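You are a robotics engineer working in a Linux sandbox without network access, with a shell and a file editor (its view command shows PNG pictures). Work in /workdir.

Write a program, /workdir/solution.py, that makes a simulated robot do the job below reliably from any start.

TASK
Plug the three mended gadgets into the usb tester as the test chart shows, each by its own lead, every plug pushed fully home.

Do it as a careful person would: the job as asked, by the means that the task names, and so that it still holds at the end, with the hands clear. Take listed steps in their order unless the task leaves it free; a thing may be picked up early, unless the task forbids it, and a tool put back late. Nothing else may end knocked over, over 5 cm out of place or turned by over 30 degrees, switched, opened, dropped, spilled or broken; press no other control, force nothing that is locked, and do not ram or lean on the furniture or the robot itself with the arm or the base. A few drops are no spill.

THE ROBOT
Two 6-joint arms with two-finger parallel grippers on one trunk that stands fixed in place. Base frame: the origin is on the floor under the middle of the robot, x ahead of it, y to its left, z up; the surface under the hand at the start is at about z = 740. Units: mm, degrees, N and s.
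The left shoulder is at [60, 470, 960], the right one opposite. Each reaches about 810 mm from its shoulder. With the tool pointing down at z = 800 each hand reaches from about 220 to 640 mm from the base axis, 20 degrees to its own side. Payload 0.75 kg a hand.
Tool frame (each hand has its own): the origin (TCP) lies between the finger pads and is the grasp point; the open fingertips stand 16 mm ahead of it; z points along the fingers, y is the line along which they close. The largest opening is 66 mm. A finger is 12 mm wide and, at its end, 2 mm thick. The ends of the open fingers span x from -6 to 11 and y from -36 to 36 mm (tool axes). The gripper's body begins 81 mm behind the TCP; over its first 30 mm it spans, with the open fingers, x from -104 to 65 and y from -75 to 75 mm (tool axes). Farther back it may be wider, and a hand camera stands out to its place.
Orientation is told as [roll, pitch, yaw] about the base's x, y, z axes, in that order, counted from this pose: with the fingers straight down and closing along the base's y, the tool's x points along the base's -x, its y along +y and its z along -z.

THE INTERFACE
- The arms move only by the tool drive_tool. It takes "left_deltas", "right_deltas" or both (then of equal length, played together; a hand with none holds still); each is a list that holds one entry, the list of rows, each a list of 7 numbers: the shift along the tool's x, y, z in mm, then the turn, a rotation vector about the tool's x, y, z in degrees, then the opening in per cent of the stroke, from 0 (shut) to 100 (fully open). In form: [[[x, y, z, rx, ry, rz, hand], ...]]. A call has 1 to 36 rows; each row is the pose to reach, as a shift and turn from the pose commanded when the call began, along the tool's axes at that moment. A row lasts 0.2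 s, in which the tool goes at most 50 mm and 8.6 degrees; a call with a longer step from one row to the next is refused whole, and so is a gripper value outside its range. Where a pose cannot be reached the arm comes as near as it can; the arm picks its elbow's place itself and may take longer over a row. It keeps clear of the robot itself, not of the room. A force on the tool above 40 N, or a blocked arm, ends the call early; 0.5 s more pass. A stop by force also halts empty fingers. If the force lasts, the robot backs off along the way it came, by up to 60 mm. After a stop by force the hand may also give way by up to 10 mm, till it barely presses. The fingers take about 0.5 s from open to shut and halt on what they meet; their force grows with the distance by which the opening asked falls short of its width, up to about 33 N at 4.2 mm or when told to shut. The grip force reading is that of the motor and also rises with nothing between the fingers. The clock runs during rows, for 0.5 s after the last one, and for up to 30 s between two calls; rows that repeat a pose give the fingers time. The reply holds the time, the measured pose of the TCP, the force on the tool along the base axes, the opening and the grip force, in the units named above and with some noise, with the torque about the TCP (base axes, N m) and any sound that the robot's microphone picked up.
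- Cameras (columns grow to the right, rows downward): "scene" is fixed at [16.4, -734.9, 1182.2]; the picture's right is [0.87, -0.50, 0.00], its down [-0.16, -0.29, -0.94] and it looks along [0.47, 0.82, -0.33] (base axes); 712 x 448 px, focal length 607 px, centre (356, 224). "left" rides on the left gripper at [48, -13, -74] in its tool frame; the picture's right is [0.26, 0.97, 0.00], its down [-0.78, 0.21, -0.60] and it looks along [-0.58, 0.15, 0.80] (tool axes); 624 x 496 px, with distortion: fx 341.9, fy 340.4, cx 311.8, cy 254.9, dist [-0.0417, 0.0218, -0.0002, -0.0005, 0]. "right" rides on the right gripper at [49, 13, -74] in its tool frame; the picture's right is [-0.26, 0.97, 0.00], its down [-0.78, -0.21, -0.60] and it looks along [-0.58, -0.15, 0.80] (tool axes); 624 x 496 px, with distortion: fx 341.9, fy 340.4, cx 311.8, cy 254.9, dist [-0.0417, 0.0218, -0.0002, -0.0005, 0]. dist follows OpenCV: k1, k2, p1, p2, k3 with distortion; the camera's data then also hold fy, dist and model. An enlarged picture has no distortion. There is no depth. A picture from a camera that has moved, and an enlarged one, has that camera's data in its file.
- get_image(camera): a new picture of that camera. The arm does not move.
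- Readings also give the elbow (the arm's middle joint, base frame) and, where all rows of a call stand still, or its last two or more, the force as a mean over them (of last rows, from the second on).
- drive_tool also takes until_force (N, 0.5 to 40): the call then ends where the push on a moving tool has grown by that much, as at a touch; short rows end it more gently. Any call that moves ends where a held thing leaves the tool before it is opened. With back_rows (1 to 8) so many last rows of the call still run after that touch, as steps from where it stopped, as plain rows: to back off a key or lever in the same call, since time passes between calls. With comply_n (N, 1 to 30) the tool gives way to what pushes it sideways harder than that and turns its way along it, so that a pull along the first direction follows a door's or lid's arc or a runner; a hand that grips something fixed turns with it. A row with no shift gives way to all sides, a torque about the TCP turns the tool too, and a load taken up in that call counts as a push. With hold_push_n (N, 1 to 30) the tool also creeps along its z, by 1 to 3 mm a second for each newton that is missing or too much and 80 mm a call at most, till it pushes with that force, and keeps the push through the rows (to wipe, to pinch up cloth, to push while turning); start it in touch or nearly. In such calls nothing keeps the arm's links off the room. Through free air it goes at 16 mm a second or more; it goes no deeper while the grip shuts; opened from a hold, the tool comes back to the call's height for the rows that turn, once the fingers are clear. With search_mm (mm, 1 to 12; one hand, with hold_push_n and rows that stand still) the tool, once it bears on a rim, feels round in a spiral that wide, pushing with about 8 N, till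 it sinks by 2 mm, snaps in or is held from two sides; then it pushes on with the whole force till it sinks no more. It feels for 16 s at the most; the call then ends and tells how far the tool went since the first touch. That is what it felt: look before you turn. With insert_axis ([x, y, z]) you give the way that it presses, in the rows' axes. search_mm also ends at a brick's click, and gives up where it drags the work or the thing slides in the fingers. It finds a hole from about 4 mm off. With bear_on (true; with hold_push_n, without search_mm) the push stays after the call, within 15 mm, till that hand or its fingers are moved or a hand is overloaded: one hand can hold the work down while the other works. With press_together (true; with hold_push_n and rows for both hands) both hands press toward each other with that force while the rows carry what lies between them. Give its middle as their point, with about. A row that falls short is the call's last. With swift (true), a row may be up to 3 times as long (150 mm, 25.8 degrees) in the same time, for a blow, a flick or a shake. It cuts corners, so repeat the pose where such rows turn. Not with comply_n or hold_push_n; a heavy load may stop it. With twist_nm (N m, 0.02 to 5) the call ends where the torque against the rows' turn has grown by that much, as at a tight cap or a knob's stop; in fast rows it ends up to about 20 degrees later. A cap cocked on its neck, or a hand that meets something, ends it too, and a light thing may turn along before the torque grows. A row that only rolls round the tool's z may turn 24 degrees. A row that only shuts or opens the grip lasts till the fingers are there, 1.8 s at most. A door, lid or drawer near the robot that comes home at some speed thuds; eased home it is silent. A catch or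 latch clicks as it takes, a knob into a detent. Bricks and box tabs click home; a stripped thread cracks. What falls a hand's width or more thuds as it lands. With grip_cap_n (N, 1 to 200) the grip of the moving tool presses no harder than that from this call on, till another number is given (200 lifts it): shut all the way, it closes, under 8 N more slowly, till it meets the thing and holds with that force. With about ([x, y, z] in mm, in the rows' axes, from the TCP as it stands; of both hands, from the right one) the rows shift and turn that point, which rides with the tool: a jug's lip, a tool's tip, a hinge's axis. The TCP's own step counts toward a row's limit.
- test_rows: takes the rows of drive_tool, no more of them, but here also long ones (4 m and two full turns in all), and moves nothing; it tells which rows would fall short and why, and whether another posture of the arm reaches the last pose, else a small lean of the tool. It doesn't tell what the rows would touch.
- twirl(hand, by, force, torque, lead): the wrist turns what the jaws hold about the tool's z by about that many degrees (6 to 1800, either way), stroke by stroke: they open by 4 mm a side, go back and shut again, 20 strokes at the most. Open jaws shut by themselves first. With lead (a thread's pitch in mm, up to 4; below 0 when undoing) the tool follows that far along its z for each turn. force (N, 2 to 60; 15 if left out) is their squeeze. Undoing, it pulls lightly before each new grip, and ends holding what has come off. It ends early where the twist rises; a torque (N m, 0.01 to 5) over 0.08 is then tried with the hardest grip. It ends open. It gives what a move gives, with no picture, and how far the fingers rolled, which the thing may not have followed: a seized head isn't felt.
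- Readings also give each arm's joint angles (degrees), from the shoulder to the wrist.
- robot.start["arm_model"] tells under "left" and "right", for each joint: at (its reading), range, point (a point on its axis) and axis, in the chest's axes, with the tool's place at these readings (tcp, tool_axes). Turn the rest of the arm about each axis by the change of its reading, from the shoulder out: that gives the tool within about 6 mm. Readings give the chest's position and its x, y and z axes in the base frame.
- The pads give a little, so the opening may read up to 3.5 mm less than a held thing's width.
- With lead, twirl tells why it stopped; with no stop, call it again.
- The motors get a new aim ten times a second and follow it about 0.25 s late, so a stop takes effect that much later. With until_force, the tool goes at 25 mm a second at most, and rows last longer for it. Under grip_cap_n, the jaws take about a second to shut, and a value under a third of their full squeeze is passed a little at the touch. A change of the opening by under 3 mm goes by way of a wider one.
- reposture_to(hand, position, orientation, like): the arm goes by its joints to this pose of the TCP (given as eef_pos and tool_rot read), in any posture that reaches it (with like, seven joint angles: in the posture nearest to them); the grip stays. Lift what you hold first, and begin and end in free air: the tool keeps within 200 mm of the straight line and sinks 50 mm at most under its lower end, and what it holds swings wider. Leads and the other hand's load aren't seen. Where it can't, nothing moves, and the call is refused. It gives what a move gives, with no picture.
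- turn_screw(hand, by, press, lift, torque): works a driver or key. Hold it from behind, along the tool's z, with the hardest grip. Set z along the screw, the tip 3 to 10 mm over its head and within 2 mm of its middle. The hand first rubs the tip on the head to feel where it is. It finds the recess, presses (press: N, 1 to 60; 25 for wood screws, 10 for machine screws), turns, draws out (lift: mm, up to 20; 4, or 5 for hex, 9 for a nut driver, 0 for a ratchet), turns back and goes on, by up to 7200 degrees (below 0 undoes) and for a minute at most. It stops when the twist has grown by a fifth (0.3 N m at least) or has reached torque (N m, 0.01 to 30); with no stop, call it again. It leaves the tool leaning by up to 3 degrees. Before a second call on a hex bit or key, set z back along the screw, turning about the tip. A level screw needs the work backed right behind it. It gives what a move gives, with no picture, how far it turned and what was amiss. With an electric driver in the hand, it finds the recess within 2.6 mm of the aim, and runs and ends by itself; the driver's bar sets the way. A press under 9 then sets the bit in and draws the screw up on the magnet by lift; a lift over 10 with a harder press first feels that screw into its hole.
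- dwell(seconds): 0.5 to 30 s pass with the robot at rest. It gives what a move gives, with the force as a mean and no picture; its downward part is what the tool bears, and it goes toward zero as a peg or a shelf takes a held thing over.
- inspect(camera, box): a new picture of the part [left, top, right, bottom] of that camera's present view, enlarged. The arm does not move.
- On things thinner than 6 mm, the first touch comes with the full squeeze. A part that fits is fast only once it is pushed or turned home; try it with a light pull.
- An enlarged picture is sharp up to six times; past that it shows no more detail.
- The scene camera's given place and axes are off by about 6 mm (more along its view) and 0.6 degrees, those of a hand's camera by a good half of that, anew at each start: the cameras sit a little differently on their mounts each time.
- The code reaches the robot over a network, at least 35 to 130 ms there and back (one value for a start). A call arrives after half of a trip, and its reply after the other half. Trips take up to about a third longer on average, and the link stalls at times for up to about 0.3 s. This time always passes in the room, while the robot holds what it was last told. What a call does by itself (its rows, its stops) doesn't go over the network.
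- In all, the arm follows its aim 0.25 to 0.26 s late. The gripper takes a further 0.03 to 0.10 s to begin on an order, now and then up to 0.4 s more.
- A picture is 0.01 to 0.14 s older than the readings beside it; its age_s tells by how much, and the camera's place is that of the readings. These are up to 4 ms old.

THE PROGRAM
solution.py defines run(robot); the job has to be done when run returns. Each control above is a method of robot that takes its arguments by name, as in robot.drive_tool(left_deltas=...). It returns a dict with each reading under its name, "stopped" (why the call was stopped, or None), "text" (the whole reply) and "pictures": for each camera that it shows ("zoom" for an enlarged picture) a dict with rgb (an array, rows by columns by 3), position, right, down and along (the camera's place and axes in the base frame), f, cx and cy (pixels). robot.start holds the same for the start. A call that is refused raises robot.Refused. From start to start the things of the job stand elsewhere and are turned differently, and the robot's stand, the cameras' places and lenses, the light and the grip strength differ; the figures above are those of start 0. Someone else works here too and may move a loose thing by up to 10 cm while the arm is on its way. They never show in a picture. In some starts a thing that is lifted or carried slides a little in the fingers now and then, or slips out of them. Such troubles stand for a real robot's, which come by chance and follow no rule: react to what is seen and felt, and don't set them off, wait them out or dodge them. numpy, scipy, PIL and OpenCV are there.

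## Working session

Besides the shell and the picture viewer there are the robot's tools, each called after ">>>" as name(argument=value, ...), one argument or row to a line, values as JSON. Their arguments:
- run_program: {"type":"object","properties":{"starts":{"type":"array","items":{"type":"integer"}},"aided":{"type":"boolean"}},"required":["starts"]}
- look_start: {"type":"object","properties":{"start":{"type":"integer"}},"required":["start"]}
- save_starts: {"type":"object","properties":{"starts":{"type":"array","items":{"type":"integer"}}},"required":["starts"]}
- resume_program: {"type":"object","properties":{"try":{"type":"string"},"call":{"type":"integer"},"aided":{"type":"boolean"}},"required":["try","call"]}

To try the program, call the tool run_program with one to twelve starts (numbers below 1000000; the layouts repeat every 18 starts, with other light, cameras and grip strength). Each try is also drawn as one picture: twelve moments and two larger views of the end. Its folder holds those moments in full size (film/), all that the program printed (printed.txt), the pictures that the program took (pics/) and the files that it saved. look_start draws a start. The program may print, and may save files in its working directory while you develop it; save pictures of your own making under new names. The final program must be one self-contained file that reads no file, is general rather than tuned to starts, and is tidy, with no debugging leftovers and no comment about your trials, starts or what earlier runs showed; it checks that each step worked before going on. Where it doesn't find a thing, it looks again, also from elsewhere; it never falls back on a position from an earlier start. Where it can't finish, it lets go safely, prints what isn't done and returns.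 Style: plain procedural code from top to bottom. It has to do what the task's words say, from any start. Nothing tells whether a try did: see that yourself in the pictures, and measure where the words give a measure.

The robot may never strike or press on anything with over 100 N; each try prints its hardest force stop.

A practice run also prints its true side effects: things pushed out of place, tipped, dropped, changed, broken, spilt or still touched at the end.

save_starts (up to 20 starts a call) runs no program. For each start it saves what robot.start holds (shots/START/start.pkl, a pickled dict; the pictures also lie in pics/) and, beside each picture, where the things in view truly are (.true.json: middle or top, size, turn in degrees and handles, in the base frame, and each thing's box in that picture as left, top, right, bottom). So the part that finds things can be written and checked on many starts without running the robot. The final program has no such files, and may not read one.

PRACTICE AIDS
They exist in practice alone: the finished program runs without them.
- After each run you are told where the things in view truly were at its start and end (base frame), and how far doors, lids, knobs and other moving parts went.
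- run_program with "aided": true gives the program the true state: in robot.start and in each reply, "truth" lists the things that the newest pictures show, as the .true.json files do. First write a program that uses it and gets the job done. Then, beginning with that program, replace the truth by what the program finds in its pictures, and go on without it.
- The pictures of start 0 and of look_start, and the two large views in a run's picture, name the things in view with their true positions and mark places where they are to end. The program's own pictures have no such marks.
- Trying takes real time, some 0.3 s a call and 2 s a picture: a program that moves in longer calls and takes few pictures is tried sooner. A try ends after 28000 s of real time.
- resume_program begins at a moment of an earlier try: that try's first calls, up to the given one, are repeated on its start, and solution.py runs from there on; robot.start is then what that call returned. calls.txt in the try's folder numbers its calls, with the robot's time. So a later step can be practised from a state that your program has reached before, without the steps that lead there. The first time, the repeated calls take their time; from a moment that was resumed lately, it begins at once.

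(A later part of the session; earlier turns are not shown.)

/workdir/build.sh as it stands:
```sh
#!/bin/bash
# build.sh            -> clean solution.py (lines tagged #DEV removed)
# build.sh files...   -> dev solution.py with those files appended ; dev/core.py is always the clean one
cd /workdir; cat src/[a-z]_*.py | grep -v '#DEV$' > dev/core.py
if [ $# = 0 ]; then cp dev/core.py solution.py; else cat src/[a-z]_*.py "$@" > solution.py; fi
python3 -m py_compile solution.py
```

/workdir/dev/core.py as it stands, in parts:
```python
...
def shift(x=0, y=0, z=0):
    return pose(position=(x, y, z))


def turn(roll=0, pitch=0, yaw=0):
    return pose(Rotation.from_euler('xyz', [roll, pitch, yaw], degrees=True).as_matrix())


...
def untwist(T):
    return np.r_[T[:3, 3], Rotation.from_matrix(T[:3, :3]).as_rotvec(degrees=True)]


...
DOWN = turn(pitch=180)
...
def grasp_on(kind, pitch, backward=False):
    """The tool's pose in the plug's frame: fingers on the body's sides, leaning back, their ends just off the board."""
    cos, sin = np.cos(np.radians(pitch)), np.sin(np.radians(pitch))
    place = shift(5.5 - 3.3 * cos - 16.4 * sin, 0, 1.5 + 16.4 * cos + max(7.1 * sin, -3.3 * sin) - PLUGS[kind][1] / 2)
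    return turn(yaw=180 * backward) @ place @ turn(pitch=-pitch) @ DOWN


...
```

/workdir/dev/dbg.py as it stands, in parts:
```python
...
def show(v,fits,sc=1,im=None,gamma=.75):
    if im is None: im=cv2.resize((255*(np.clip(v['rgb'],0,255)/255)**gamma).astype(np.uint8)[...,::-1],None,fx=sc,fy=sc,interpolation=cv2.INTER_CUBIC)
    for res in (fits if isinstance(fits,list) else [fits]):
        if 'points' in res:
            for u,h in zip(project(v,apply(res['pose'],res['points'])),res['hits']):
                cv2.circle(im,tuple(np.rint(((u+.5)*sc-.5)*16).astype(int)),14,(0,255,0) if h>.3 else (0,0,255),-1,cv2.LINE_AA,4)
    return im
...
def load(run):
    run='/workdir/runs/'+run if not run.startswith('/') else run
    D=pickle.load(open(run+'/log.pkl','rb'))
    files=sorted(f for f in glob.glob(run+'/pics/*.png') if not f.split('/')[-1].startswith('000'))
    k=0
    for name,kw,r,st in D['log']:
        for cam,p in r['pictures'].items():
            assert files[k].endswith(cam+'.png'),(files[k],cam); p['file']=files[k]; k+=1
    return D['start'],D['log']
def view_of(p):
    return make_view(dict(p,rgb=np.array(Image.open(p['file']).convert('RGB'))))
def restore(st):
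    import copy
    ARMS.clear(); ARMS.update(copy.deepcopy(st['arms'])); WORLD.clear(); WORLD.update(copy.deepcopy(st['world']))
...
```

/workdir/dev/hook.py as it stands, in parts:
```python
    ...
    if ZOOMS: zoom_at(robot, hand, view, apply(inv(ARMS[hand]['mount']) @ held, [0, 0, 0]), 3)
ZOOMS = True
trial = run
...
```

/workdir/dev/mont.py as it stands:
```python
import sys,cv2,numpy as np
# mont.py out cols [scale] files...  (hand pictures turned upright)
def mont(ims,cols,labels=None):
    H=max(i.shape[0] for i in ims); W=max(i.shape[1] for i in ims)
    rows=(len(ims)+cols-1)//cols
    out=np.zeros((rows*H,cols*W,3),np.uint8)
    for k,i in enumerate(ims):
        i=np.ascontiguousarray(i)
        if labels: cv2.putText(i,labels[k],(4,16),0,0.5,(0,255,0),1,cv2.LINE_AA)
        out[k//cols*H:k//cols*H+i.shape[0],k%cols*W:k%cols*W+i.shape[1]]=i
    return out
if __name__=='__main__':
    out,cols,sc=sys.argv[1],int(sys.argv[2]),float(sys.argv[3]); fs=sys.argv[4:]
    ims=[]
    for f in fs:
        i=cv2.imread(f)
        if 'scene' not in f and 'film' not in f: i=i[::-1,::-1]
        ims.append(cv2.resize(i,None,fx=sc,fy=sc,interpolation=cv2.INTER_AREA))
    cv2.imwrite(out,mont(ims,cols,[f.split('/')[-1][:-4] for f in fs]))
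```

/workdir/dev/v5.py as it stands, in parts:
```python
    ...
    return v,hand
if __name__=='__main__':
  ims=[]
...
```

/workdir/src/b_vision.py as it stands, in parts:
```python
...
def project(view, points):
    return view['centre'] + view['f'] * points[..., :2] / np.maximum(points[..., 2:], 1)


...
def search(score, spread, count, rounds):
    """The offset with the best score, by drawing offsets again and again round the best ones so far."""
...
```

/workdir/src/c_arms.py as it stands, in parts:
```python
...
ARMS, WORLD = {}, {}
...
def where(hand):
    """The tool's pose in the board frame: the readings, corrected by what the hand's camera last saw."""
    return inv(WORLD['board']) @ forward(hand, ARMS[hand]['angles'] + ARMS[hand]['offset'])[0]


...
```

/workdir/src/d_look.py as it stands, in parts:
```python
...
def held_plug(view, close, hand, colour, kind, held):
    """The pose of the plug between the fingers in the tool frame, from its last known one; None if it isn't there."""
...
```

```bash
cd /workdir && sed -i "s/^HOLES = .*/HOLES = {'usb': (6.6, 2.78), 'small': (4.76, 1.71), 'round': (3.2, 3.2)}/; s/^FRONT, SOCKET_Z = .*/FRONT, SOCKET_Z = 55, 33.5/" src/a_head.py && sed -i 's/^ZOOMS = True/ZOOMS = False/' dev/hook.py && ./build.sh dev/hook.py && cat > dev/sumlog.sh <<'E'
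#!/bin/bash
# compact view of a run's log
for r in "$@"; do echo "== $r"; grep -v -E "  look (left|right)|  saw " runs/$r/log.txt | sed 's/  */ /g; s/ tilt 90//; s/\[ /[/g; s/ \]/]/g' | cut -c1-190; done
E
chmod +x dev/sumlog.sh
```

```text
(no output)
```

>>> run_program(
  starts=[0,5,2,14],
  aided=true,
)

```text
start 0: the program ran to its end; ended at 541 s after 225 calls; force stops 0; side effects: none; picture: runs/009_start0/film.png
truly, at the start (base frame, mm): white lead middle [356.0, -33.0, 754.0]; white small plug middle [353.0, 162.0, 757.0], turned 1.0 degrees; white usb plug middle [359.0, -229.0, 757.0], turned -179.0 degrees; orange lead middle [405.0, -62.0, 754.0]; orange usb plug middle [403.0, 149.0, 757.0], turned 1.0 degrees; orange small plug middle [409.0, -273.0, 757.0], turned -179.0 degrees; black lead middle [455.0, -41.0, 754.0]; black usb plug middle [453.0, 155.0, 757.0], turned 1.0 degrees; black round plug middle [459.0, -238.0, 758.0], turned -179.0 degrees; brown work board middle [491.0, -51.0, 752.0], turned -89.0 degrees; pocket bug zapper middle [588.0, -155.0, 804.0], turned -89.0 degrees; wooden night light middle [578.0, 178.0, 806.0], turned -89.0 degrees; usb tester middle [585.0, 12.0, 787.0], turned -89.0 degrees; blue battery pack middle [589.0, -276.0, 778.0], turned -89.0 degrees; folded blue shirt middle [441.0, -475.0, 771.0], turned -89.0 degrees; green football shirt middle [552.0, 367.0, 776.0]
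truly, at the end (base frame, mm): white lead middle [428.0, 124.0, 768.0]; white small plug middle [529.0, 177.0, 786.0], turned -89.0 degrees; white usb plug middle [531.0, 62.0, 786.0], turned -89.0 degrees; orange lead middle [439.0, -157.0, 767.0]; orange usb plug middle [533.0, -41.0, 786.0], turned -89.0 degrees; orange small plug middle [535.0, -276.0, 786.0], turned -89.0 degrees; black lead middle [441.0, -64.0, 767.0]; black usb plug middle [532.0, 11.0, 786.0], turned -90.0 degrees; black round plug middle [534.0, -155.0, 786.0], turned -89.0 degrees; folded blue shirt middle [441.0, -475.0, 771.0], turned -89.0 degrees; folded blue shirt middle [440.0, -483.0, 750.0], turned -91.0 degrees; green football shirt middle [552.0, 367.0, 776.0]; white wash tub middle [550.0, 365.0, 775.0], turned -90.0 degrees; blue battery pack middle [591.0, -276.0, 778.0], turned -89.0 degrees; wooden night light middle [580.0, 178.0, 806.0], turned -89.0 degrees; pocket bug zapper middle [589.0, -155.0, 804.0], turned -89.0 degrees
done: 6

start 5: the program ran to its end; ended at 534 s after 231 calls; force stops 0; side effects: none; picture: runs/009_start5/film.png
truly, at the start (base frame, mm): white lead middle [347.0, -77.0, 754.0]; white small plug middle [355.0, 118.0, 757.0], turned -2.0 degrees; white usb plug middle [340.0, -273.0, 757.0], turned 178.0 degrees; orange lead middle [396.0, -109.0, 754.0]; orange usb plug middle [404.0, 102.0, 757.0], turned -2.0 degrees; orange small plug middle [388.0, -319.0, 757.0], turned 178.0 degrees; black lead middle [446.0, -91.0, 754.0]; black usb plug middle [454.0, 105.0, 757.0], turned -2.0 degrees; black round plug middle [440.0, -287.0, 758.0], turned 178.0 degrees; wooden night light middle [580.0, 122.0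, 806.0], turned -92.0 degrees; folded blue shirt middle [441.0, -525.0, 771.0], turned -89.0 degrees; blue battery pack middle [568.0, -332.0, 778.0], turned -92.0 degrees; usb tester middle [579.0, -44.0, 787.0], turned -92.0 degrees; brown work board middle [482.0, -102.0, 752.0], turned -92.0 degrees; folded blue shirt middle [440.0, -533.0, 750.0], turned -91.0 degrees; pocket bug zapper middle [573.0, -211.0, 804.0], turned -92.0 degrees
truly, at the end (base frame, mm): white lead middle [429.0, 79.0, 768.0]; white small plug middle [530.0, 125.0, 786.0], turned -95.0 degrees; white usb plug middle [528.0, 10.0, 786.0], turned -92.0 degrees; orange lead middle [425.0, -203.0, 768.0]; orange small plug middle [514.0, -329.0, 786.0], turned -92.0 degrees; black lead middle [428.0, -120.0, 767.0]; black usb plug middle [526.0, -41.0, 786.0], turned -93.0 degrees; black round plug middle [520.0, -208.0, 786.0], turned -92.0 degrees; folded blue shirt middle [441.0, -525.0, 771.0], turned -89.0 degrees; folded blue shirt middle [440.0, -533.0, 750.0], turned -91.0 degrees; green football shirt middle [552.0, 317.0, 776.0]; blue battery pack middle [570.0, -332.0, 778.0], turned -92.0 degrees; white wash tub middle [550.0, 315.0, 775.0], turned -90.0 degrees; pocket bug zapper middle [574.0, -210.0, 804.0], turned -92.0 degrees; brown work board middle [483.0, -102.0, 752.0], turned -92.0 degrees; wooden night light middle [582.0, 122.0, 806.0], turned -92.0 degrees
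done: 6

start 2: the program ran to its end; ended at 620 s after 281 calls; force stops 0; side effects: none; picture: runs/009_start2/film.png
truly, at the start (base frame, mm): white lead middle [274.0, -38.0, 754.0]; white small plug middle [273.0, 158.0, 757.0], turned 0.0 degrees; white usb plug middle [276.0, -234.0, 757.0], turned -180.0 degrees; orange lead middle [324.0, -67.0, 754.0]; orange usb plug middle [323.0, 144.0, 757.0], turned 0.0 degrees; orange small plug middle [326.0, -277.0, 757.0], turned -180.0 degrees; black lead middle [374.0, -47.0, 754.0]; black usb plug middle [373.0, 150.0, 757.0], turned 0.0 degrees; black round plug middle [376.0, -244.0, 758.0], turned -180.0 degrees; wooden night light middle [498.0, 172.0, 806.0], turned -90.0 degrees; usb tester middle [504.0, 6.0, 787.0], turned -90.0 degrees; brown work board middle [410.0, -57.0, 752.0], turned -90.0 degrees; pocket bug zapper middle [505.0, -161.0, 804.0], turned -90.0 degrees; blue battery pack middle [506.0, -282.0, 778.0], turned -90.0 degrees; folded blue shirt middle [341.0, -475.0, 771.0], turned -89.0 degrees; folded blue shirt middle [340.0, -483.0, 750.0], turned -91.0 degrees
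truly, at the end (base frame, mm): white lead middle [349.0, 120.0, 768.0]; white small plug middle [449.0, 171.0, 785.0], turned -91.0 degrees; white usb plug middle [452.0, 57.0, 785.0], turned -90.0 degrees; orange lead middle [357.0, -160.0, 767.0]; orange usb plug middle [452.0, -47.0, 786.0], turned -89.0 degrees; orange small plug middle [452.0, -282.0, 785.0], turned -90.0 degrees; black lead middle [356.0, -79.0, 767.0]; black usb plug middle [452.0, 6.0, 786.0], turned -90.0 degrees; black round plug middle [453.0, -161.0, 786.0], turned -90.0 degrees; folded blue shirt middle [341.0, -475.0, 771.0], turned -89.0 degrees; green football shirt middle [452.0, 367.0, 776.0]; folded blue shirt middle [340.0, -483.0, 750.0], turned -91.0 degrees; white wash tub middle [450.0, 365.0, 775.0], turned -90.0 degrees; blue battery pack middle [508.0, -282.0, 778.0], turned -90.0 degrees; wooden night light middle [500.0, 171.0, 806.0], turned -90.0 degrees; pocket bug zapper middle [508.0, -161.0, 804.0], turned -90.0 degrees
black lead to port B: the black usb plug doesn't go into its socket
done: 6

start 14: the program ran to its end; ended at 416 s after 185 calls; force stops 0; side effects: none; picture: runs/009_start14/film.png
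truly, at the start (base frame, mm): white lead middle [369.0, 62.0, 754.0]; white small plug middle [366.0, 257.0, 757.0], turned 1.0 degrees; white usb plug middle [371.0, -135.0, 757.0], turned -179.0 degrees; orange lead middle [419.0, 32.0, 754.0]; orange usb plug middle [416.0, 244.0, 757.0], turned 1.0 degrees; orange small plug middle [422.0, -178.0, 757.0], turned -179.0 degrees; black lead middle [468.0, 53.0, 754.0]; black usb plug middle [466.0, 249.0, 757.0], turned 1.0 degrees; black round plug middle [472.0, -144.0, 758.0], turned -179.0 degrees; folded blue shirt middle [441.0, -375.0, 771.0], turned -89.0 degrees; pocket bug zapper middle [601.0, -60.0, 804.0], turned -89.0 degrees; brown work board middle [504.0, 43.0, 752.0], turned -89.0 degrees; blue battery pack middle [602.0, -181.0, 778.0], turned -89.0 degrees; folded blue shirt middle [440.0, -383.0, 750.0], turned -91.0 degrees; usb tester middle [598.0, 107.0, 787.0], turned -89.0 degrees; wooden night light middle [591.0, 273.0, 806.0], turned -89.0 degrees
truly, at the end (base frame, mm): white lead middle [442.0, 219.0, 768.0]; white small plug middle [542.0, 272.0, 786.0], turned -91.0 degrees; white usb plug middle [544.0, 156.0, 785.0], turned -89.0 degrees; orange lead middle [452.0, -61.0, 768.0]; orange usb plug middle [547.0, 52.0, 786.0], turned -89.0 degrees; orange small plug middle [547.0, -182.0, 785.0], turned -89.0 degrees; black lead middle [449.0, 21.0, 768.0]; black usb plug middle [545.0, 105.0, 786.0], turned -89.0 degrees; black round plug middle [547.0, -61.0, 786.0], turned -89.0 degrees; folded blue shirt middle [441.0, -375.0, 771.0], turned -89.0 degrees; folded blue shirt middle [440.0, -383.0, 750.0], turned -91.0 degrees; green football shirt middle [552.0, 467.0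, 776.0]; white wash tub middle [550.0, 465.0, 775.0], turned -90.0 degrees; wooden night light middle [593.0, 272.0, 806.0], turned -89.0 degrees; blue battery pack middle [604.0, -181.0, 778.0], turned -90.0 degrees
done: 6
```

```bash
cd /workdir; dev/sumlog.sh 009_start2 | head -150
```

```text
== 009_start2
[3] mount left 0.8652213 [1.16 -0.74 -5.25]
[6] mount right 0.84627116 [-5.8 -2.65 1.94]
[8] DIRECT black zapper right -30.0 454.92 417.87
[11] close 0.68 [-36.15 -186.91 5.89 0.03 0.17 -90.17] truth [-34. -187. 6.] -90 [752.0, 764.0] bias [-0.13 0.97 -0.09 0.15 -0.21 0.03]
[12] down [1.2 -1.79 -0.18 -0.34 0.08 -0.32] [1.75 1.21 -0.08]
[15] held 10.9 0.27 slip [-0.74 -0.27 0.26 0.11 0.09 0.42]
[15] gripped [-1.92 -0.27 0.43 0.11 0.09 0.42]
[20] held 10.9 0.31 slip [0.46 -0.06 -0.32 0.04 -0.2 -0.4]
[20] standoff zapper mouth [-0.45 -0.16 -0.] 0.99 bias [1.43 0.67 0.57 0.28 -0.09 0.03] tip [-15.45 -0.36 -0.64 -0.16 -0.2 -0.47]
[22] poke [1.9 0.16 -0.07 -0.2 0.16 -0.19] [1.87 0.27 -0.57] 6.8
[23] push [57.55 -104.99 33.01] 1.6 None
[24] push [58.5 -104.34 33.1] 4.0 None
[25] push [59.82 -104.39 32.97] 4.1 None
[26] push [60.76 -104.14 33.07] 7.3 None
[27] push [61.56 -104.22 33.02] 8.9 None
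[28] push [65.32 -104.16 32.98] 6.4 snap
[31] DONE black zapper 65.2
[34] DIRECT black port B left -30.0 538.83 555.04
[37] close 0.84 [-35.77 207.28 5.33 0. 0.09 90.24] truth [-37. 206. 5.] 91 [752.0, 763.0] bias [1. -0.28 0.43 -0.14 -0.3 0.05]
[38] down [0.47 0.24 0.11 -0.08 0.07 0.01] [0.22 -0.47 0.28]
[41] held 15.1 0.34 slip [-0.52 0.49 -1.85 -0.15 -1.14 -0.07]
[41] gripped [-0.32 0.49 -1.96 -0.15 -1.14 -0.07]
[46] held 15.1 0.3 slip [0.45 0.28 -0.43 0.2 -0.63 0.9]
[46] standoff port B mouth [-0.3 0.07 0.04] 0.99 bias [2.03 0.12 1.7 -0.06 -0.53 0.13] tip [-15.51 -0.37 -1.77 0.14 -0.26 0.81]
[48] poke [2.14 -0.65 -0.64 0.32 -0.03 0.2] [1.66 -0.19 -0.87] 5.7
[49] push [56.83 61.39 32.18] 2.0 None
[50] push [57.09 61.55 30.85] 3.5 None
[51] push [57.05 61.3 30.37] 6.4 None
[52] push [56.24 59.68 29.6] 7.8 None
[56] held 15.1 0.3 slip [-0.16 -0. 0.12 0.06 0.68 -0.07]
[56] standoff port B mouth [-0.43 -0.01 0.03] 0.99 bias [3.02 0.57 0.86 -0.07 -0.52 -0.14] tip [-15.86 0.36 0.67 0.08 0.62 0.09]
[58] poke [2.55 -0.45 -0.77 0.06 -0.08 0.14] [2.13 0.07 -1.08] 6.6
[59] push [56.95 61.55 32.39] 2.3 None
[60] push [57.04 61.51 32.33] 4.1 None
[61] push [57.4 61.4 32.08] 7.3 None
[62] push [57.36 61.24 30.05] 8.7 None
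[63] push [57.05 59.03 29.68] 8.7 None
[67] held 15.1 0.3 slip [0. 0.01 -0.03 0.08 -0.14 0.]
[67] standoff port B mouth [-0.07 -0.76 0.02] 0.99 bias [1.94 0.32 1.47 -0.33 -0.35 0.24] tip [-14.21 1.43 -0.46 0.35 -0.3 -0.4]
[69] poke [2.25 -1.42 0.26 -0.04 0.3 0.31] [1.72 -0.85 -0.25] 6.0
[71] poke [2.3 1.13 -1.36 -0.05 -0.07 -0.09] [2.21 0.82 -1.4] 5.8
[73] poke [2.5 -0.36 0.71 -0.09 -0.15 0.07] [2.31 -0.55 0.48] 5.8
[74] push [57.33 60.64 34.65] 0.5 None
[75] push [57.25 60.54 32.91] 3.0 None
[76] push [57.43 60.41 32.74] 5.6 None
[77] push [57.56 60.31 32.68] 6.9 None
[78] push [57.77 60.43 32.25] 10.8 None
[79] push [57.81 60.38 32.13] 11.9 None
[80] push [57.89 60.11 31.7] 16.0 None
[84] held 15.1 0.34 slip [-1.27 -0.28 0.94 0.29 1.43 0.96]
[84] standoff port B mouth [0.1 -0.75 0.03] 0.99 bias [2.06 0.37 1.99 -0.29 -0.42 -0.12] tip [-16.39 1.37 1.07 0.32 1.32 1.15]
[86] poke [1.14 -1.04 0.47 -0.14 -0.05 -0.09] [0.94 -0.57 0.14] 6.4
[88] poke [1.49 -0.19 0.45 0.14 0.07 -0.09] [1.14 -0.1 0.12] 6.2
[89] push [56.64 60.72 32.77] 2.5 None
[90] push [56.67 60.47 32.55] 4.7 None
[91] push [56.78 60.37 32.39] 6.7 None
[92] push [56.89 60.28 32.26] 9.9 None
[93] push [56.85 60.41 32.15] 11.8 None
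[97] held 15.1 0.33 slip [-0.08 0.03 0.06 0.2 -0.21 -0.06]
[97] standoff port B mouth [0.02 -0.67 -0.02] 0.99 bias [2.08 0.14 1.64 -0.24 -0.26 0.08] tip [-14.97 1.91 0.33 0.21 -0.23 -0.28]
[99] poke [1.29 -0.95 -0.23 0.3 0.22 0.04] [0.76 -0.4 -0.63] 7.4
[101] poke [1.44 -0.44 -0.19 -0.27 0.26 -0.18] [1.09 -0.61 -0.72] 6.6
[102] push [56.19 60.45 32.83] 2.0 None
[103] push [56.37 60.43 32.72] 4.0 None
[104] push [56.46 60.24 32.59] 7.1 None
[105] push [56.49 60.23 32.37] 9.0 None
[106] push [56.59 60.04 32.04] 11.8 None
[107] TROUBLE the black usb plug doesn't go into its socket
[114] DIRECT black port B right -30.0 510.41 549.65
[118] close 0.8 [-45.75 64.3 5.18 0.08 0.66 -0.13] truth [-46. 64. 6.] 0 tilt 89 [752.0, 764.0] bias [-0.69 1.58 1.37 0.39 0.04 0.06]
[119] down [-1.42 -1.63 -1.56 -0.85 0.05 0.18] [-1.56 -1.62 -1.33]
[120] down [-1.13 1.15 -0.13 0.18 0.01 0.38] [-1.3 1.16 0.11]
[123] held 15.1 0.3 slip [0. -0.31 -0.43 -0.06 -0.02 1.05]
[123] gripped [0.81 -0.31 -0.3 -0.06 -0.02 1.05]
[129] held 15.1 0.31 slip [-0.35 -0.03 0.26 0.05 0.07 -0.29]
[129] standoff port B mouth [-0.24 -1.01 0.08] 0.99 bias [1.03 1.31 3.84 0.74 -0.18 -0.02] tip [-14.32 0.39 0.89 0.26 -0.17 -0.26]
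[131] poke [0.79 0.71 0.04 -0.08 0.3 0.12] [0.93 1.24 -0.29] 6.9
[132] push [55.88 62.31 33.26] 1.8 None
[133] push [56.85 62.4 33.02] 4.5 None
[134] push [57.57 62.36 33.06] 5.9 None
[135] push [57.99 62.51 33.03] 7.1 None
[136] push [59.76 62.79 33.11] 8.5 None
[137] push [60.53 63.24 32.98] 10.8 None
[138] push [62.49 63.34 32.73] 12.0 None
[139] push [64.95 63.46 32.76] 12.1 snap
[142] DONE black port B 296.4
[144] DIRECT orange battery right -30.0 393.94 342.16
[147] close 0.65 [-87.08 -221.73 4.94 0.06 -0.02 -89.68] truth [-84. -221. 5.] -89 [752.0, 762.0] bias [-0.31 0.4 -0.73 0.07 -0.06 -0.]
[148] down [0.11 -1.69 -0.19 -0.02 0.05 -0.2] [1.69 0.11 -0.13]
[151] held 12.0 0.31 slip [-0.61 -0.2 0.36 0.16 0.12 0.24]
[151] gripped [-2.03 -0.2 0.54 0.16 0.12 0.24]
[156] held 12.0 0.33 slip [0.59 -0.09 -0.34 0.04 -0.3 -0.38]
[156] standoff battery mouth [-0.26 -0.12 0.01] 0.99 bias [2.86 -1.11 0.54 -0.05 -0.47 -0.02] tip [-16.65 1.57 -1.2 0.3 0.02 -0.3]
[158] poke [0.31 1.22 0.35 0.07 -0.05 0.08] [0.36 0.76 0.16] 10.3
[160] poke [0.96 0.25 0.38 -0.02 -0.12 -0.07] [0.99 0.34 0.03] 10.2
[161] push [56.94 -225.21 33.6] 3.0 None
[162] push [57.89 -225.4 33.39] 5.3 None
[163] push [60.59 -225.58 33.63] 4.2 snap
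[166] DONE orange battery 341.1
[169] DIRECT orange port C right -30.0 499.73 506.19
[173] close 0.86 [-90.12 130.89 5.45 0.09 0.23 85.65] truth [-90. 130. 5.] 86 [752.0, 763.0] bias [-0.49 1.9 1.9 0.51 0.04 -0.06]
[174] down [-3.07 -0.39 -1.21 -0.22 0.23 0.25] [-0.67 3.05 -1.19]
[175] down [0.18 0.68 -0.06 0.06 -0.11 -0.24] [0.64 -0.1 -0.03]
[178] held 14.8 0.36 slip [-0.76 -0.26 0.17 0.17 0.48 0.31]
[178] gripped [-1.52 -0.26 0.23 0.17 0.48 0.31]
[184] held 14.8 0.35 slip [-0.13 -0.02 -0.17 -0.03 -0.03 0.08]
[184] standoff port C mouth [0.1 0.24 0.14] 0.99 bias [2.27 1.52 3.43 0.67 -0.22 -0.12] tip [-13.05 1.63 0.49 0.27 -0.46 0.08]
[186] poke [0.44 0.58 0.38 0.42 -0.01 -0.13] [0.55 1. -0.1] 6.8
[187] push [56.51 11.25 33.87] 1.9 None
[188] push [57.01 11.05 33.71] 4.8 None
[189] push [57.66 11.31 33.77] 7.0 None
[190] push [59.05 10.68 33.67] 7.0 None
[191] push [60.3 11.32 33.69] 10.9 None
[192] push [61.8 11.07 33.7] 9.3 None
[193] push [64.36 11.41 33.43] 11.6 snap
[196] DONE orange port C 423.5
[199] DIRECT white night light left -30.0 476.46 421.85
[202] close 0.82 [-137.15 217.32 5.09 -0.14 0.11 89.68] truth [-138. 215. 5.] 90 [752.0, 762.0] bias [0.2 0.06 -0.15 -0.03 0.01 0.07]
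[203] down [0.99 0.11 0.28 -0.11 0.04 0.06] [0.09 -1.03 0.18]
[206] held 11.9 0.37 slip [-2.72 -0.03 0.13 -0.56 -0.19 -0.32]
[206] gripped [-2.71 -0.03 -0.15 -0.56 -0.19 -0.32]
[212] held 11.8 0.31 slip [0.05 -0.04 -0.04 -0.19 0.02 0.37]
[212] standoff night light mouth [-0.57 -0. -0.02] 0.99 bias [2.33 1.9 0.73 0.3 -0.46 0.01] tip [-13.6 0.03 0.04 -0.45 0.06 0.47]
[214] poke [0.49 -1.28 0.56 0.02 -0.04 -0.18] [0.23 -0.96 -0.25] 8.2
[216] poke [0.27 -1.22 0.5 -0.03 0.16 0.09] [-0.1 -1.1 0.11] 8.4
[218] poke [0.38 0.39 -0.85 -0.25 0.08 -0.11] [-0.05 0.45 -1.08] 7.8
[220] poke [0.26 0.18 -0.61 0.12 0.13 0.06] [-0.26 0.37 -0.9] 7.7
[221] push [54.78 227.9 32.6] 1.8 None
[222] push [55.8 227.28 32.33] 4.3 None
[223] push [56.5 226.76 32.26] 5.4 None
[224] push [57.22 226.84 32.29] 8.8 None
[225] push [60.17 226.74 32.46] 8.3 snap
[228] DONE white night light 491.2
[231] RELAY white port A right [-5.56 0. 13.75 0. -30. 0.] [-140. -40. 5.5 0. 0. -90.]
[234] close 0.79 [-134.32 -88.43 5.61 0.19 -0.15 -97.64] truth [-132. -89. 5.] -97 [752.0, 763.0] bias [-0.26 0.67 0.72 0.21 0.08 -0.05]
[235] down [0.46 0.31 1.65 0.06 -0.11 0.23] [-0.33 0.47 1.55]
[236] down [-0.06 -0.25 -0.01 -0.14 0.01 -0.12] [0.29 0.02 -0.1]
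[239] held 15.0 0.33 slip [-0.56 -0.23 0.23 -0.72 0.17 0.03]
[239] gripped [-0.84 -0.23 0.23 -0.72 0.17 0.03]
[246] DIRECT white port A left -30.0 519.9 511.08
[250] close 0.78 [-139.53 -43.25 5.59 0.12 -0.02 -89.59] truth [-138. -44. 5.] -89 [752.0, 763.0] bias [-0.28 -1.42 0.78 -0.24 -0.15 0.11]
[251] down [1.17 -0.06 0.64 0.08 -0.07 0.33] [0.07 1.2 0.54]
[254] held 14.4 0.31 slip [1. -0.01 -0.43 -0.09 0.22 -0.37]
[254] gripped [-0.2 -0.01 -1.07 -0.09 0.22 -0.37]
[259] held 14.5 0.34 slip [-0.24 -0. -0.09 0. 0.14 -0.2]
[259] standoff port A mouth [0.21 -0.28 0.06] 0.99 bias [2. 0.08 1.36 0.01 -0.48 -0.13] tip [-16.87 -0.97 -1.71 -0.12 0.57 -0.2]
[261] poke [-0.63 -1.8 0.71 0.1 -0.51 -0.17] [-0.78 -1.73 0.13] 7.6
[263] poke [0.27 -0.49 -0.42 0.21 0.4 -0.04] [-0.09 -0.73 -0.66] 6.6
[264] push [55.32 112.96 32.74] 1.0 None
```

```bash
cd /workdir && cat > dev/pokes.py <<'E'
import re,sys,glob,numpy as np
Y={'port A':114.3,'port B':62.05,'port C':9.8,'night light':228.2,'zapper':-104.9,'battery':-225.9}
num=lambda s:[float(x) for x in s.split()]
for run in sys.argv[1:]:
    P=[]
    def flush():
        global P
        if P:
            ok='snap' in P[-1][2]; tr=' '.join(f'({p[0][0]-55:.1f} {p[0][1]-Y[sock]-my:.1f} {p[0][2]-33.5-mz:.1f}|{p[1]:.0f})' for p in P[:4])
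            print(run[4:],sock[-7:].ljust(7),hand[0],'OK ' if ok else 'NO ',np_,'poke %.1f %.1f %.1f'%tuple(pk[:3]),tr,'max',max(p[1] for p in P),len(P))
        P=[]
    for l in open(f'runs/{run}/log.txt'):
        if m:=re.search(r'push \[(.*)\] (\S+) (\S+)',l): P.append((num(m[1]),float(m[2]),m[3])); continue
        flush()
        if m:=re.search(r'DIRECT \w+ (.*) (left|right)',l): sock,hand=m[1],m[2]
        if m:=re.search(r'standoff .* mouth \[(.*?)\]',l): mx,my,mz=num(m[1]); np_=0
        if m:=re.search(r'poke \[(.*?)\]',l): pk=num(m[1]); np_+=1
E
python3 dev/pokes.py 009_start0 009_start2 009_start5 009_start14; grep -h -E "TROUBLE|RELAY|MISS|FAILED|TEXT|END|mount" runs/009*/log.txt
```

```text
start0 zapper  r OK  2 poke 0.8 -0.6 0.0 (1.8 -0.6 -0.5|2) (3.3 0.2 -0.7|4) (4.9 0.4 -0.6|6) (6.1 0.6 -0.8|9) max 9.4 5
start0 port B  l NO  3 poke 2.2 -0.6 -0.2 (1.4 -1.4 -0.8|2) (1.3 -3.4 -2.4|5) max 4.6 2
start0 port B  l OK  1 poke 2.5 -0.2 -0.4 (1.2 -0.7 -0.6|0) (1.6 -0.9 -0.8|6) (2.1 -1.2 -0.8|9) (5.4 -1.0 -0.9|8) max 11.4 6
start0 battery r OK  3 poke 1.3 0.5 0.5 (1.1 0.5 -0.1|2) (2.3 0.4 -0.2|5) (5.4 0.1 -0.1|5) max 5.3 3
start0 port C  r OK  4 poke 0.8 0.5 -0.0 (1.0 0.5 -0.6|2) (2.5 0.2 -0.4|6) (4.1 -0.1 -0.9|8) (5.5 0.2 -0.9|11) max 11.6 6
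start0 t light l OK  4 poke 0.6 -0.4 -0.2 (-0.1 -1.2 -0.5|3) (1.1 -1.5 -0.4|4) (2.0 -2.0 -0.6|7) (3.6 -2.1 -0.4|8) max 8.5 5
start0 port A  l OK  2 poke 0.7 -0.6 -0.2 (0.6 -1.6 -0.7|1) (1.3 -2.0 -0.7|4) (2.4 -1.9 -0.6|6) (3.8 -2.0 -0.6|8) max 11.0 6
start2 zapper  r OK  1 poke 1.9 0.2 -0.1 (2.5 0.1 -0.5|2) (3.5 0.7 -0.4|4) (4.8 0.7 -0.5|4) (5.8 0.9 -0.4|7) max 8.9 6
start2 port B  l NO  1 poke 2.1 -0.7 -0.6 (1.8 -0.7 -1.4|2) (2.1 -0.6 -2.7|4) (2.0 -0.8 -3.2|6) (1.2 -2.4 -3.9|8) max 7.8 4
start2 port B  l NO  1 poke 2.5 -0.5 -0.8 (2.0 -0.5 -1.1|2) (2.0 -0.5 -1.2|4) (2.4 -0.6 -1.5|7) (2.4 -0.8 -3.5|9) max 8.7 5
start2 port B  l NO  3 poke 2.5 -0.4 0.7 (2.3 -0.6 1.1|0) (2.2 -0.7 -0.6|3) (2.4 -0.9 -0.8|6) (2.6 -1.0 -0.8|7) max 16.0 7
start2 port B  l NO  2 poke 1.5 -0.2 0.5 (1.6 -0.6 -0.8|2) (1.7 -0.8 -1.0|5) (1.8 -0.9 -1.1|7) (1.9 -1.0 -1.3|10) max 11.8 5
start2 port B  l NO  2 poke 1.4 -0.4 -0.2 (1.2 -0.9 -0.7|2) (1.4 -0.9 -0.8|4) (1.5 -1.1 -0.9|7) (1.5 -1.2 -1.1|9) max 11.8 5
start2 port B  r OK  1 poke 0.8 0.7 0.0 (0.9 1.3 -0.3|2) (1.9 1.4 -0.6|4) (2.6 1.3 -0.5|6) (3.0 1.5 -0.5|7) max 12.1 8
start2 battery r OK  2 poke 1.0 0.2 0.4 (1.9 0.8 0.1|3) (2.9 0.6 -0.1|5) (5.6 0.4 0.1|4) max 5.3 3
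start2 port C  r OK  1 poke 0.4 0.6 0.4 (1.5 1.2 0.2|2) (2.0 1.0 0.1|5) (2.7 1.3 0.1|7) (4.0 0.6 0.0|7) max 11.6 7
start2 t light l OK  4 poke 0.3 0.2 -0.6 (-0.2 -0.3 -0.9|2) (0.8 -0.9 -1.2|4) (1.5 -1.4 -1.2|5) (2.2 -1.4 -1.2|9) max 8.8 5
start2 port A  l OK  2 poke 0.3 -0.5 -0.4 (0.3 -1.1 -0.8|1) (0.7 -1.3 -0.8|5) (1.4 -1.6 -1.0|7) (2.9 -1.0 -0.9|8) max 11.5 7
start5 zapper  r OK  1 poke 1.4 0.3 0.1 (2.3 0.6 -0.1|2) (3.7 0.6 0.0|4) (4.8 0.7 -0.3|6) (5.9 0.7 -0.2|9) max 8.8 5
start5 port B  r OK  3 poke 1.5 0.4 0.3 (1.5 0.3 0.1|2) (2.1 0.5 0.3|4) (3.6 0.6 0.2|6) (4.6 1.0 0.1|8) max 12.8 7
start5 battery r OK  1 poke 0.4 0.3 0.1 (1.2 0.5 0.0|2) (2.3 0.5 0.0|5) (3.1 0.0 0.0|6) (6.8 0.1 -0.1|6) max 6.5 4
start5 port C  r OK  3 poke 0.9 0.4 0.6 (1.4 0.6 0.2|2) (2.0 0.7 0.1|6) (3.2 0.3 0.2|7) (4.5 0.3 0.1|8) max 11.1 6
start5 t light l NO  2 poke 0.1 -0.5 -0.2 (-0.0 -1.8 0.2|4) (0.7 -1.8 0.0|6) (1.5 -1.9 -0.1|10) max 10.4 3
start5 t light l OK  2 poke 0.8 0.6 0.5 (0.3 -0.7 0.9|3) (1.4 -1.4 0.7|6) (1.9 -1.6 0.7|8) (3.8 -1.9 0.7|8) max 8.1 4
start5 port A  l OK  2 poke 0.8 -0.5 -0.3 (1.3 -1.1 -0.1|5) (2.4 -0.9 -0.1|6) (3.3 -1.1 0.0|8) (4.8 -0.9 -0.3|10) max 10.0 5
start14 zapper  r OK  1 poke 1.4 -0.1 -0.1 (1.9 1.0 -0.5|1) (3.2 1.1 -0.5|4) (4.3 1.3 -0.4|5) (5.7 1.0 -0.5|8) max 8.5 6
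start14 port B  l OK  3 poke 2.5 0.0 0.2 (2.0 -0.2 -0.3|2) (2.0 -0.3 -0.5|6) (4.5 0.7 -0.6|8) (5.5 0.7 -0.6|9) max 11.2 6
start14 battery r OK  2 poke -0.1 -0.2 0.6 (0.5 0.7 -0.0|3) (1.6 0.8 -0.1|5) (2.0 0.8 -0.2|6) (4.6 0.7 -0.3|7) max 7.0 4
start14 port C  l OK  2 poke 0.9 -0.6 0.1 (0.5 -0.8 -0.6|2) (0.8 -0.7 -0.6|5) (2.7 -0.8 -0.7|6) (3.4 -1.1 -0.7|8) max 9.1 6
start14 t light l OK  4 poke 0.5 0.7 0.4 (0.5 0.5 -0.2|2) (1.9 -0.0 -0.4|6) (4.6 -0.4 -0.3|5) max 5.5 3
start14 port A  l OK  2 poke 1.1 -0.6 -0.2 (1.0 -0.2 -0.8|1) (2.0 -0.3 -1.0|4) (3.1 -0.4 -1.1|6) (5.0 -0.3 -1.6|6) max 10.3 5
[3]   mount left 0.9004714 [-6.74  0.68  6.2 ]
[6]   mount right 0.93942934 [-0.17  0.1   3.57]
[174] RELAY white port A right [ -5.56   0.    13.75   0.   -30.     0.  ] [-115.   -40.     5.5    0.     0.   -45. ]
[225] END 540.6 808.92 114.81
[3]   mount left 0.9331338 [-3.98 -1.31 -2.31]
[6]   mount right 0.9642882 [ 0.8   1.66 -5.53]
[185] END 416.1 627.4 70.22
[3]   mount left 0.8652213 [ 1.16 -0.74 -5.25]
[6]   mount right 0.84627116 [-5.8  -2.65  1.94]
[107] TROUBLE the black usb plug doesn't go into its socket
[231] RELAY white port A right [ -5.56   0.    13.75   0.   -30.     0.  ] [-140.   -40.     5.5    0.     0.   -90. ]
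[281] END 619.5 927.7 131.58
[3]   mount left 0.9297401 [-2.33  2.69  1.62]
[6]   mount right 0.7521579 [-0.75 -0.46 -6.46]
[35] RELAY black port B left [ 2.2  0.  12.4  0.  -0.   0. ] [-65.  160.    5.5   0.    0.   90. ]
[183] RELAY white port A right [ -5.56   0.    13.75   0.   -30.     0.  ] [-140.     0.     5.5    0.     0.   -90. ]
[231] END 534.3 785.31 106.66
```

```bash
cd /workdir && cat > dev/v8.py <<'E'
from dbg import *
import re
NAME={'zapper':'black round','port B':'black usb','battery':'orange small','port C':'orange usb','night light':'white small','port A':'white usb'}
def cases(run):
    st,log=load(run)
    for l in open(f'runs/{run}/log.txt'):
        m=re.match(r'\[(\d+)\] (DIRECT|RELAY) \w+ (.*) (left|right) (.*)',l)
        if m:
            sock,hand=m[3],m[4]; colour,kind=NAME[sock].split()
            if m[2]=='DIRECT': G=grasp_on(kind,-float(m[5].split()[0]))
            else: b=[float(x) for x in m[5][1:m[5].index(']')].split()]; G=shift(*b[:3])@turn(*b[3:])@DOWN
            last=inv(G)
        m=re.match(r'\[(\d+)\]   held .* slip \[(.*)\]',l)
        if m:
            n=int(m[1]); restore(log[n][3]); c=view_of(log[n-1][2]['pictures']['zoom']); v=view_of(log[n-2][2]['pictures'][hand])
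            c['board']=inv(where(hand)@ARMS[hand]['mount']); t=None
            for j in range(n,max(0,n-6),-1):
                t=t or [t for t in log[j-1][2].get('truth',[]) if t['name']==NAME[sock]+' plug']
            yield dict(run=run,n=n,sock=sock,hand=hand,colour=colour,kind=kind,G=G,c=c,v=v,truth=t and t[0],z=(where(hand)@inv(G))[2,3])
if __name__=='__main__':
    ims=[]
    for run in sys.argv[2:]:
        for k in cases(run):
            if sys.argv[1] not in k['sock']+k['colour']: continue
            c=k['c']; h=held_plug(k['v'],c,k['hand'],k['colour'],k['kind'],inv(k['G'])); f=c['held']
            print(run,k['n'],k['hand'],untwist(k['G']@ARMS[k['hand']]['mount']@f['pose']).round(1),round(f['share'],2),round(f['count']))
            u=np.rint(project(c,f['pose'][:3,3])).astype(int); im=np.pad(show(c,f),((200,200),(200,200),(0,0)))
            ims.append(im[u[1]+40:u[1]+400,u[0]+50:u[0]+350][::-1,::-1])
    cv2.imwrite('v/a.png',mont(ims[:18],6))
E
python3 dev/v8.py "port B" 009_start2 009_start0 009_start14
```

```text
009_start2 41 left [-0.1  0.5 -2.1 -0.2 -1.3 -0.1] 0.34 77
009_start2 46 left [ 0.   0.7 -2.3  0.2 -1.7  0.9] 0.3 67
009_start2 56 left [-1.4  0.3 -1.3  0.  -0.1  0.5] 0.31 71
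009_start2 67 left [-1.5  0.3 -1.2  0.  -0.1  0.5] 0.31 71
009_start2 84 left [-1.2  0.5 -1.5  0.4  0.2  1.7] 0.34 77
009_start2 97 left [-1.2  0.5 -1.5  0.4 -0.1  1.6] 0.32 73
009_start2 123 right [ 0.8 -0.3 -0.3 -0.1 -0.   1.1] 0.3 74
009_start2 129 right [ 0.4 -0.3 -0.   0.   0.1  0.7] 0.31 76
009_start0 43 left [ 0.8  0.4 -0.5 -0.3 -3.  -0.8] 0.32 86
009_start0 49 left [ 0.5  0.5 -0.3  0.1 -2.9  0.5] 0.29 70
009_start0 63 left [-0.7  0.2  0.4 -0.2  3.4  0.3] 0.31 70
009_start14 44 left [-0.4  0.9 -2.4 -0.1 -2.2  1. ] 0.33 79
009_start14 50 left [-2.   0.3 -1.2 -0.1 -1.1  0.8] 0.3 70
```

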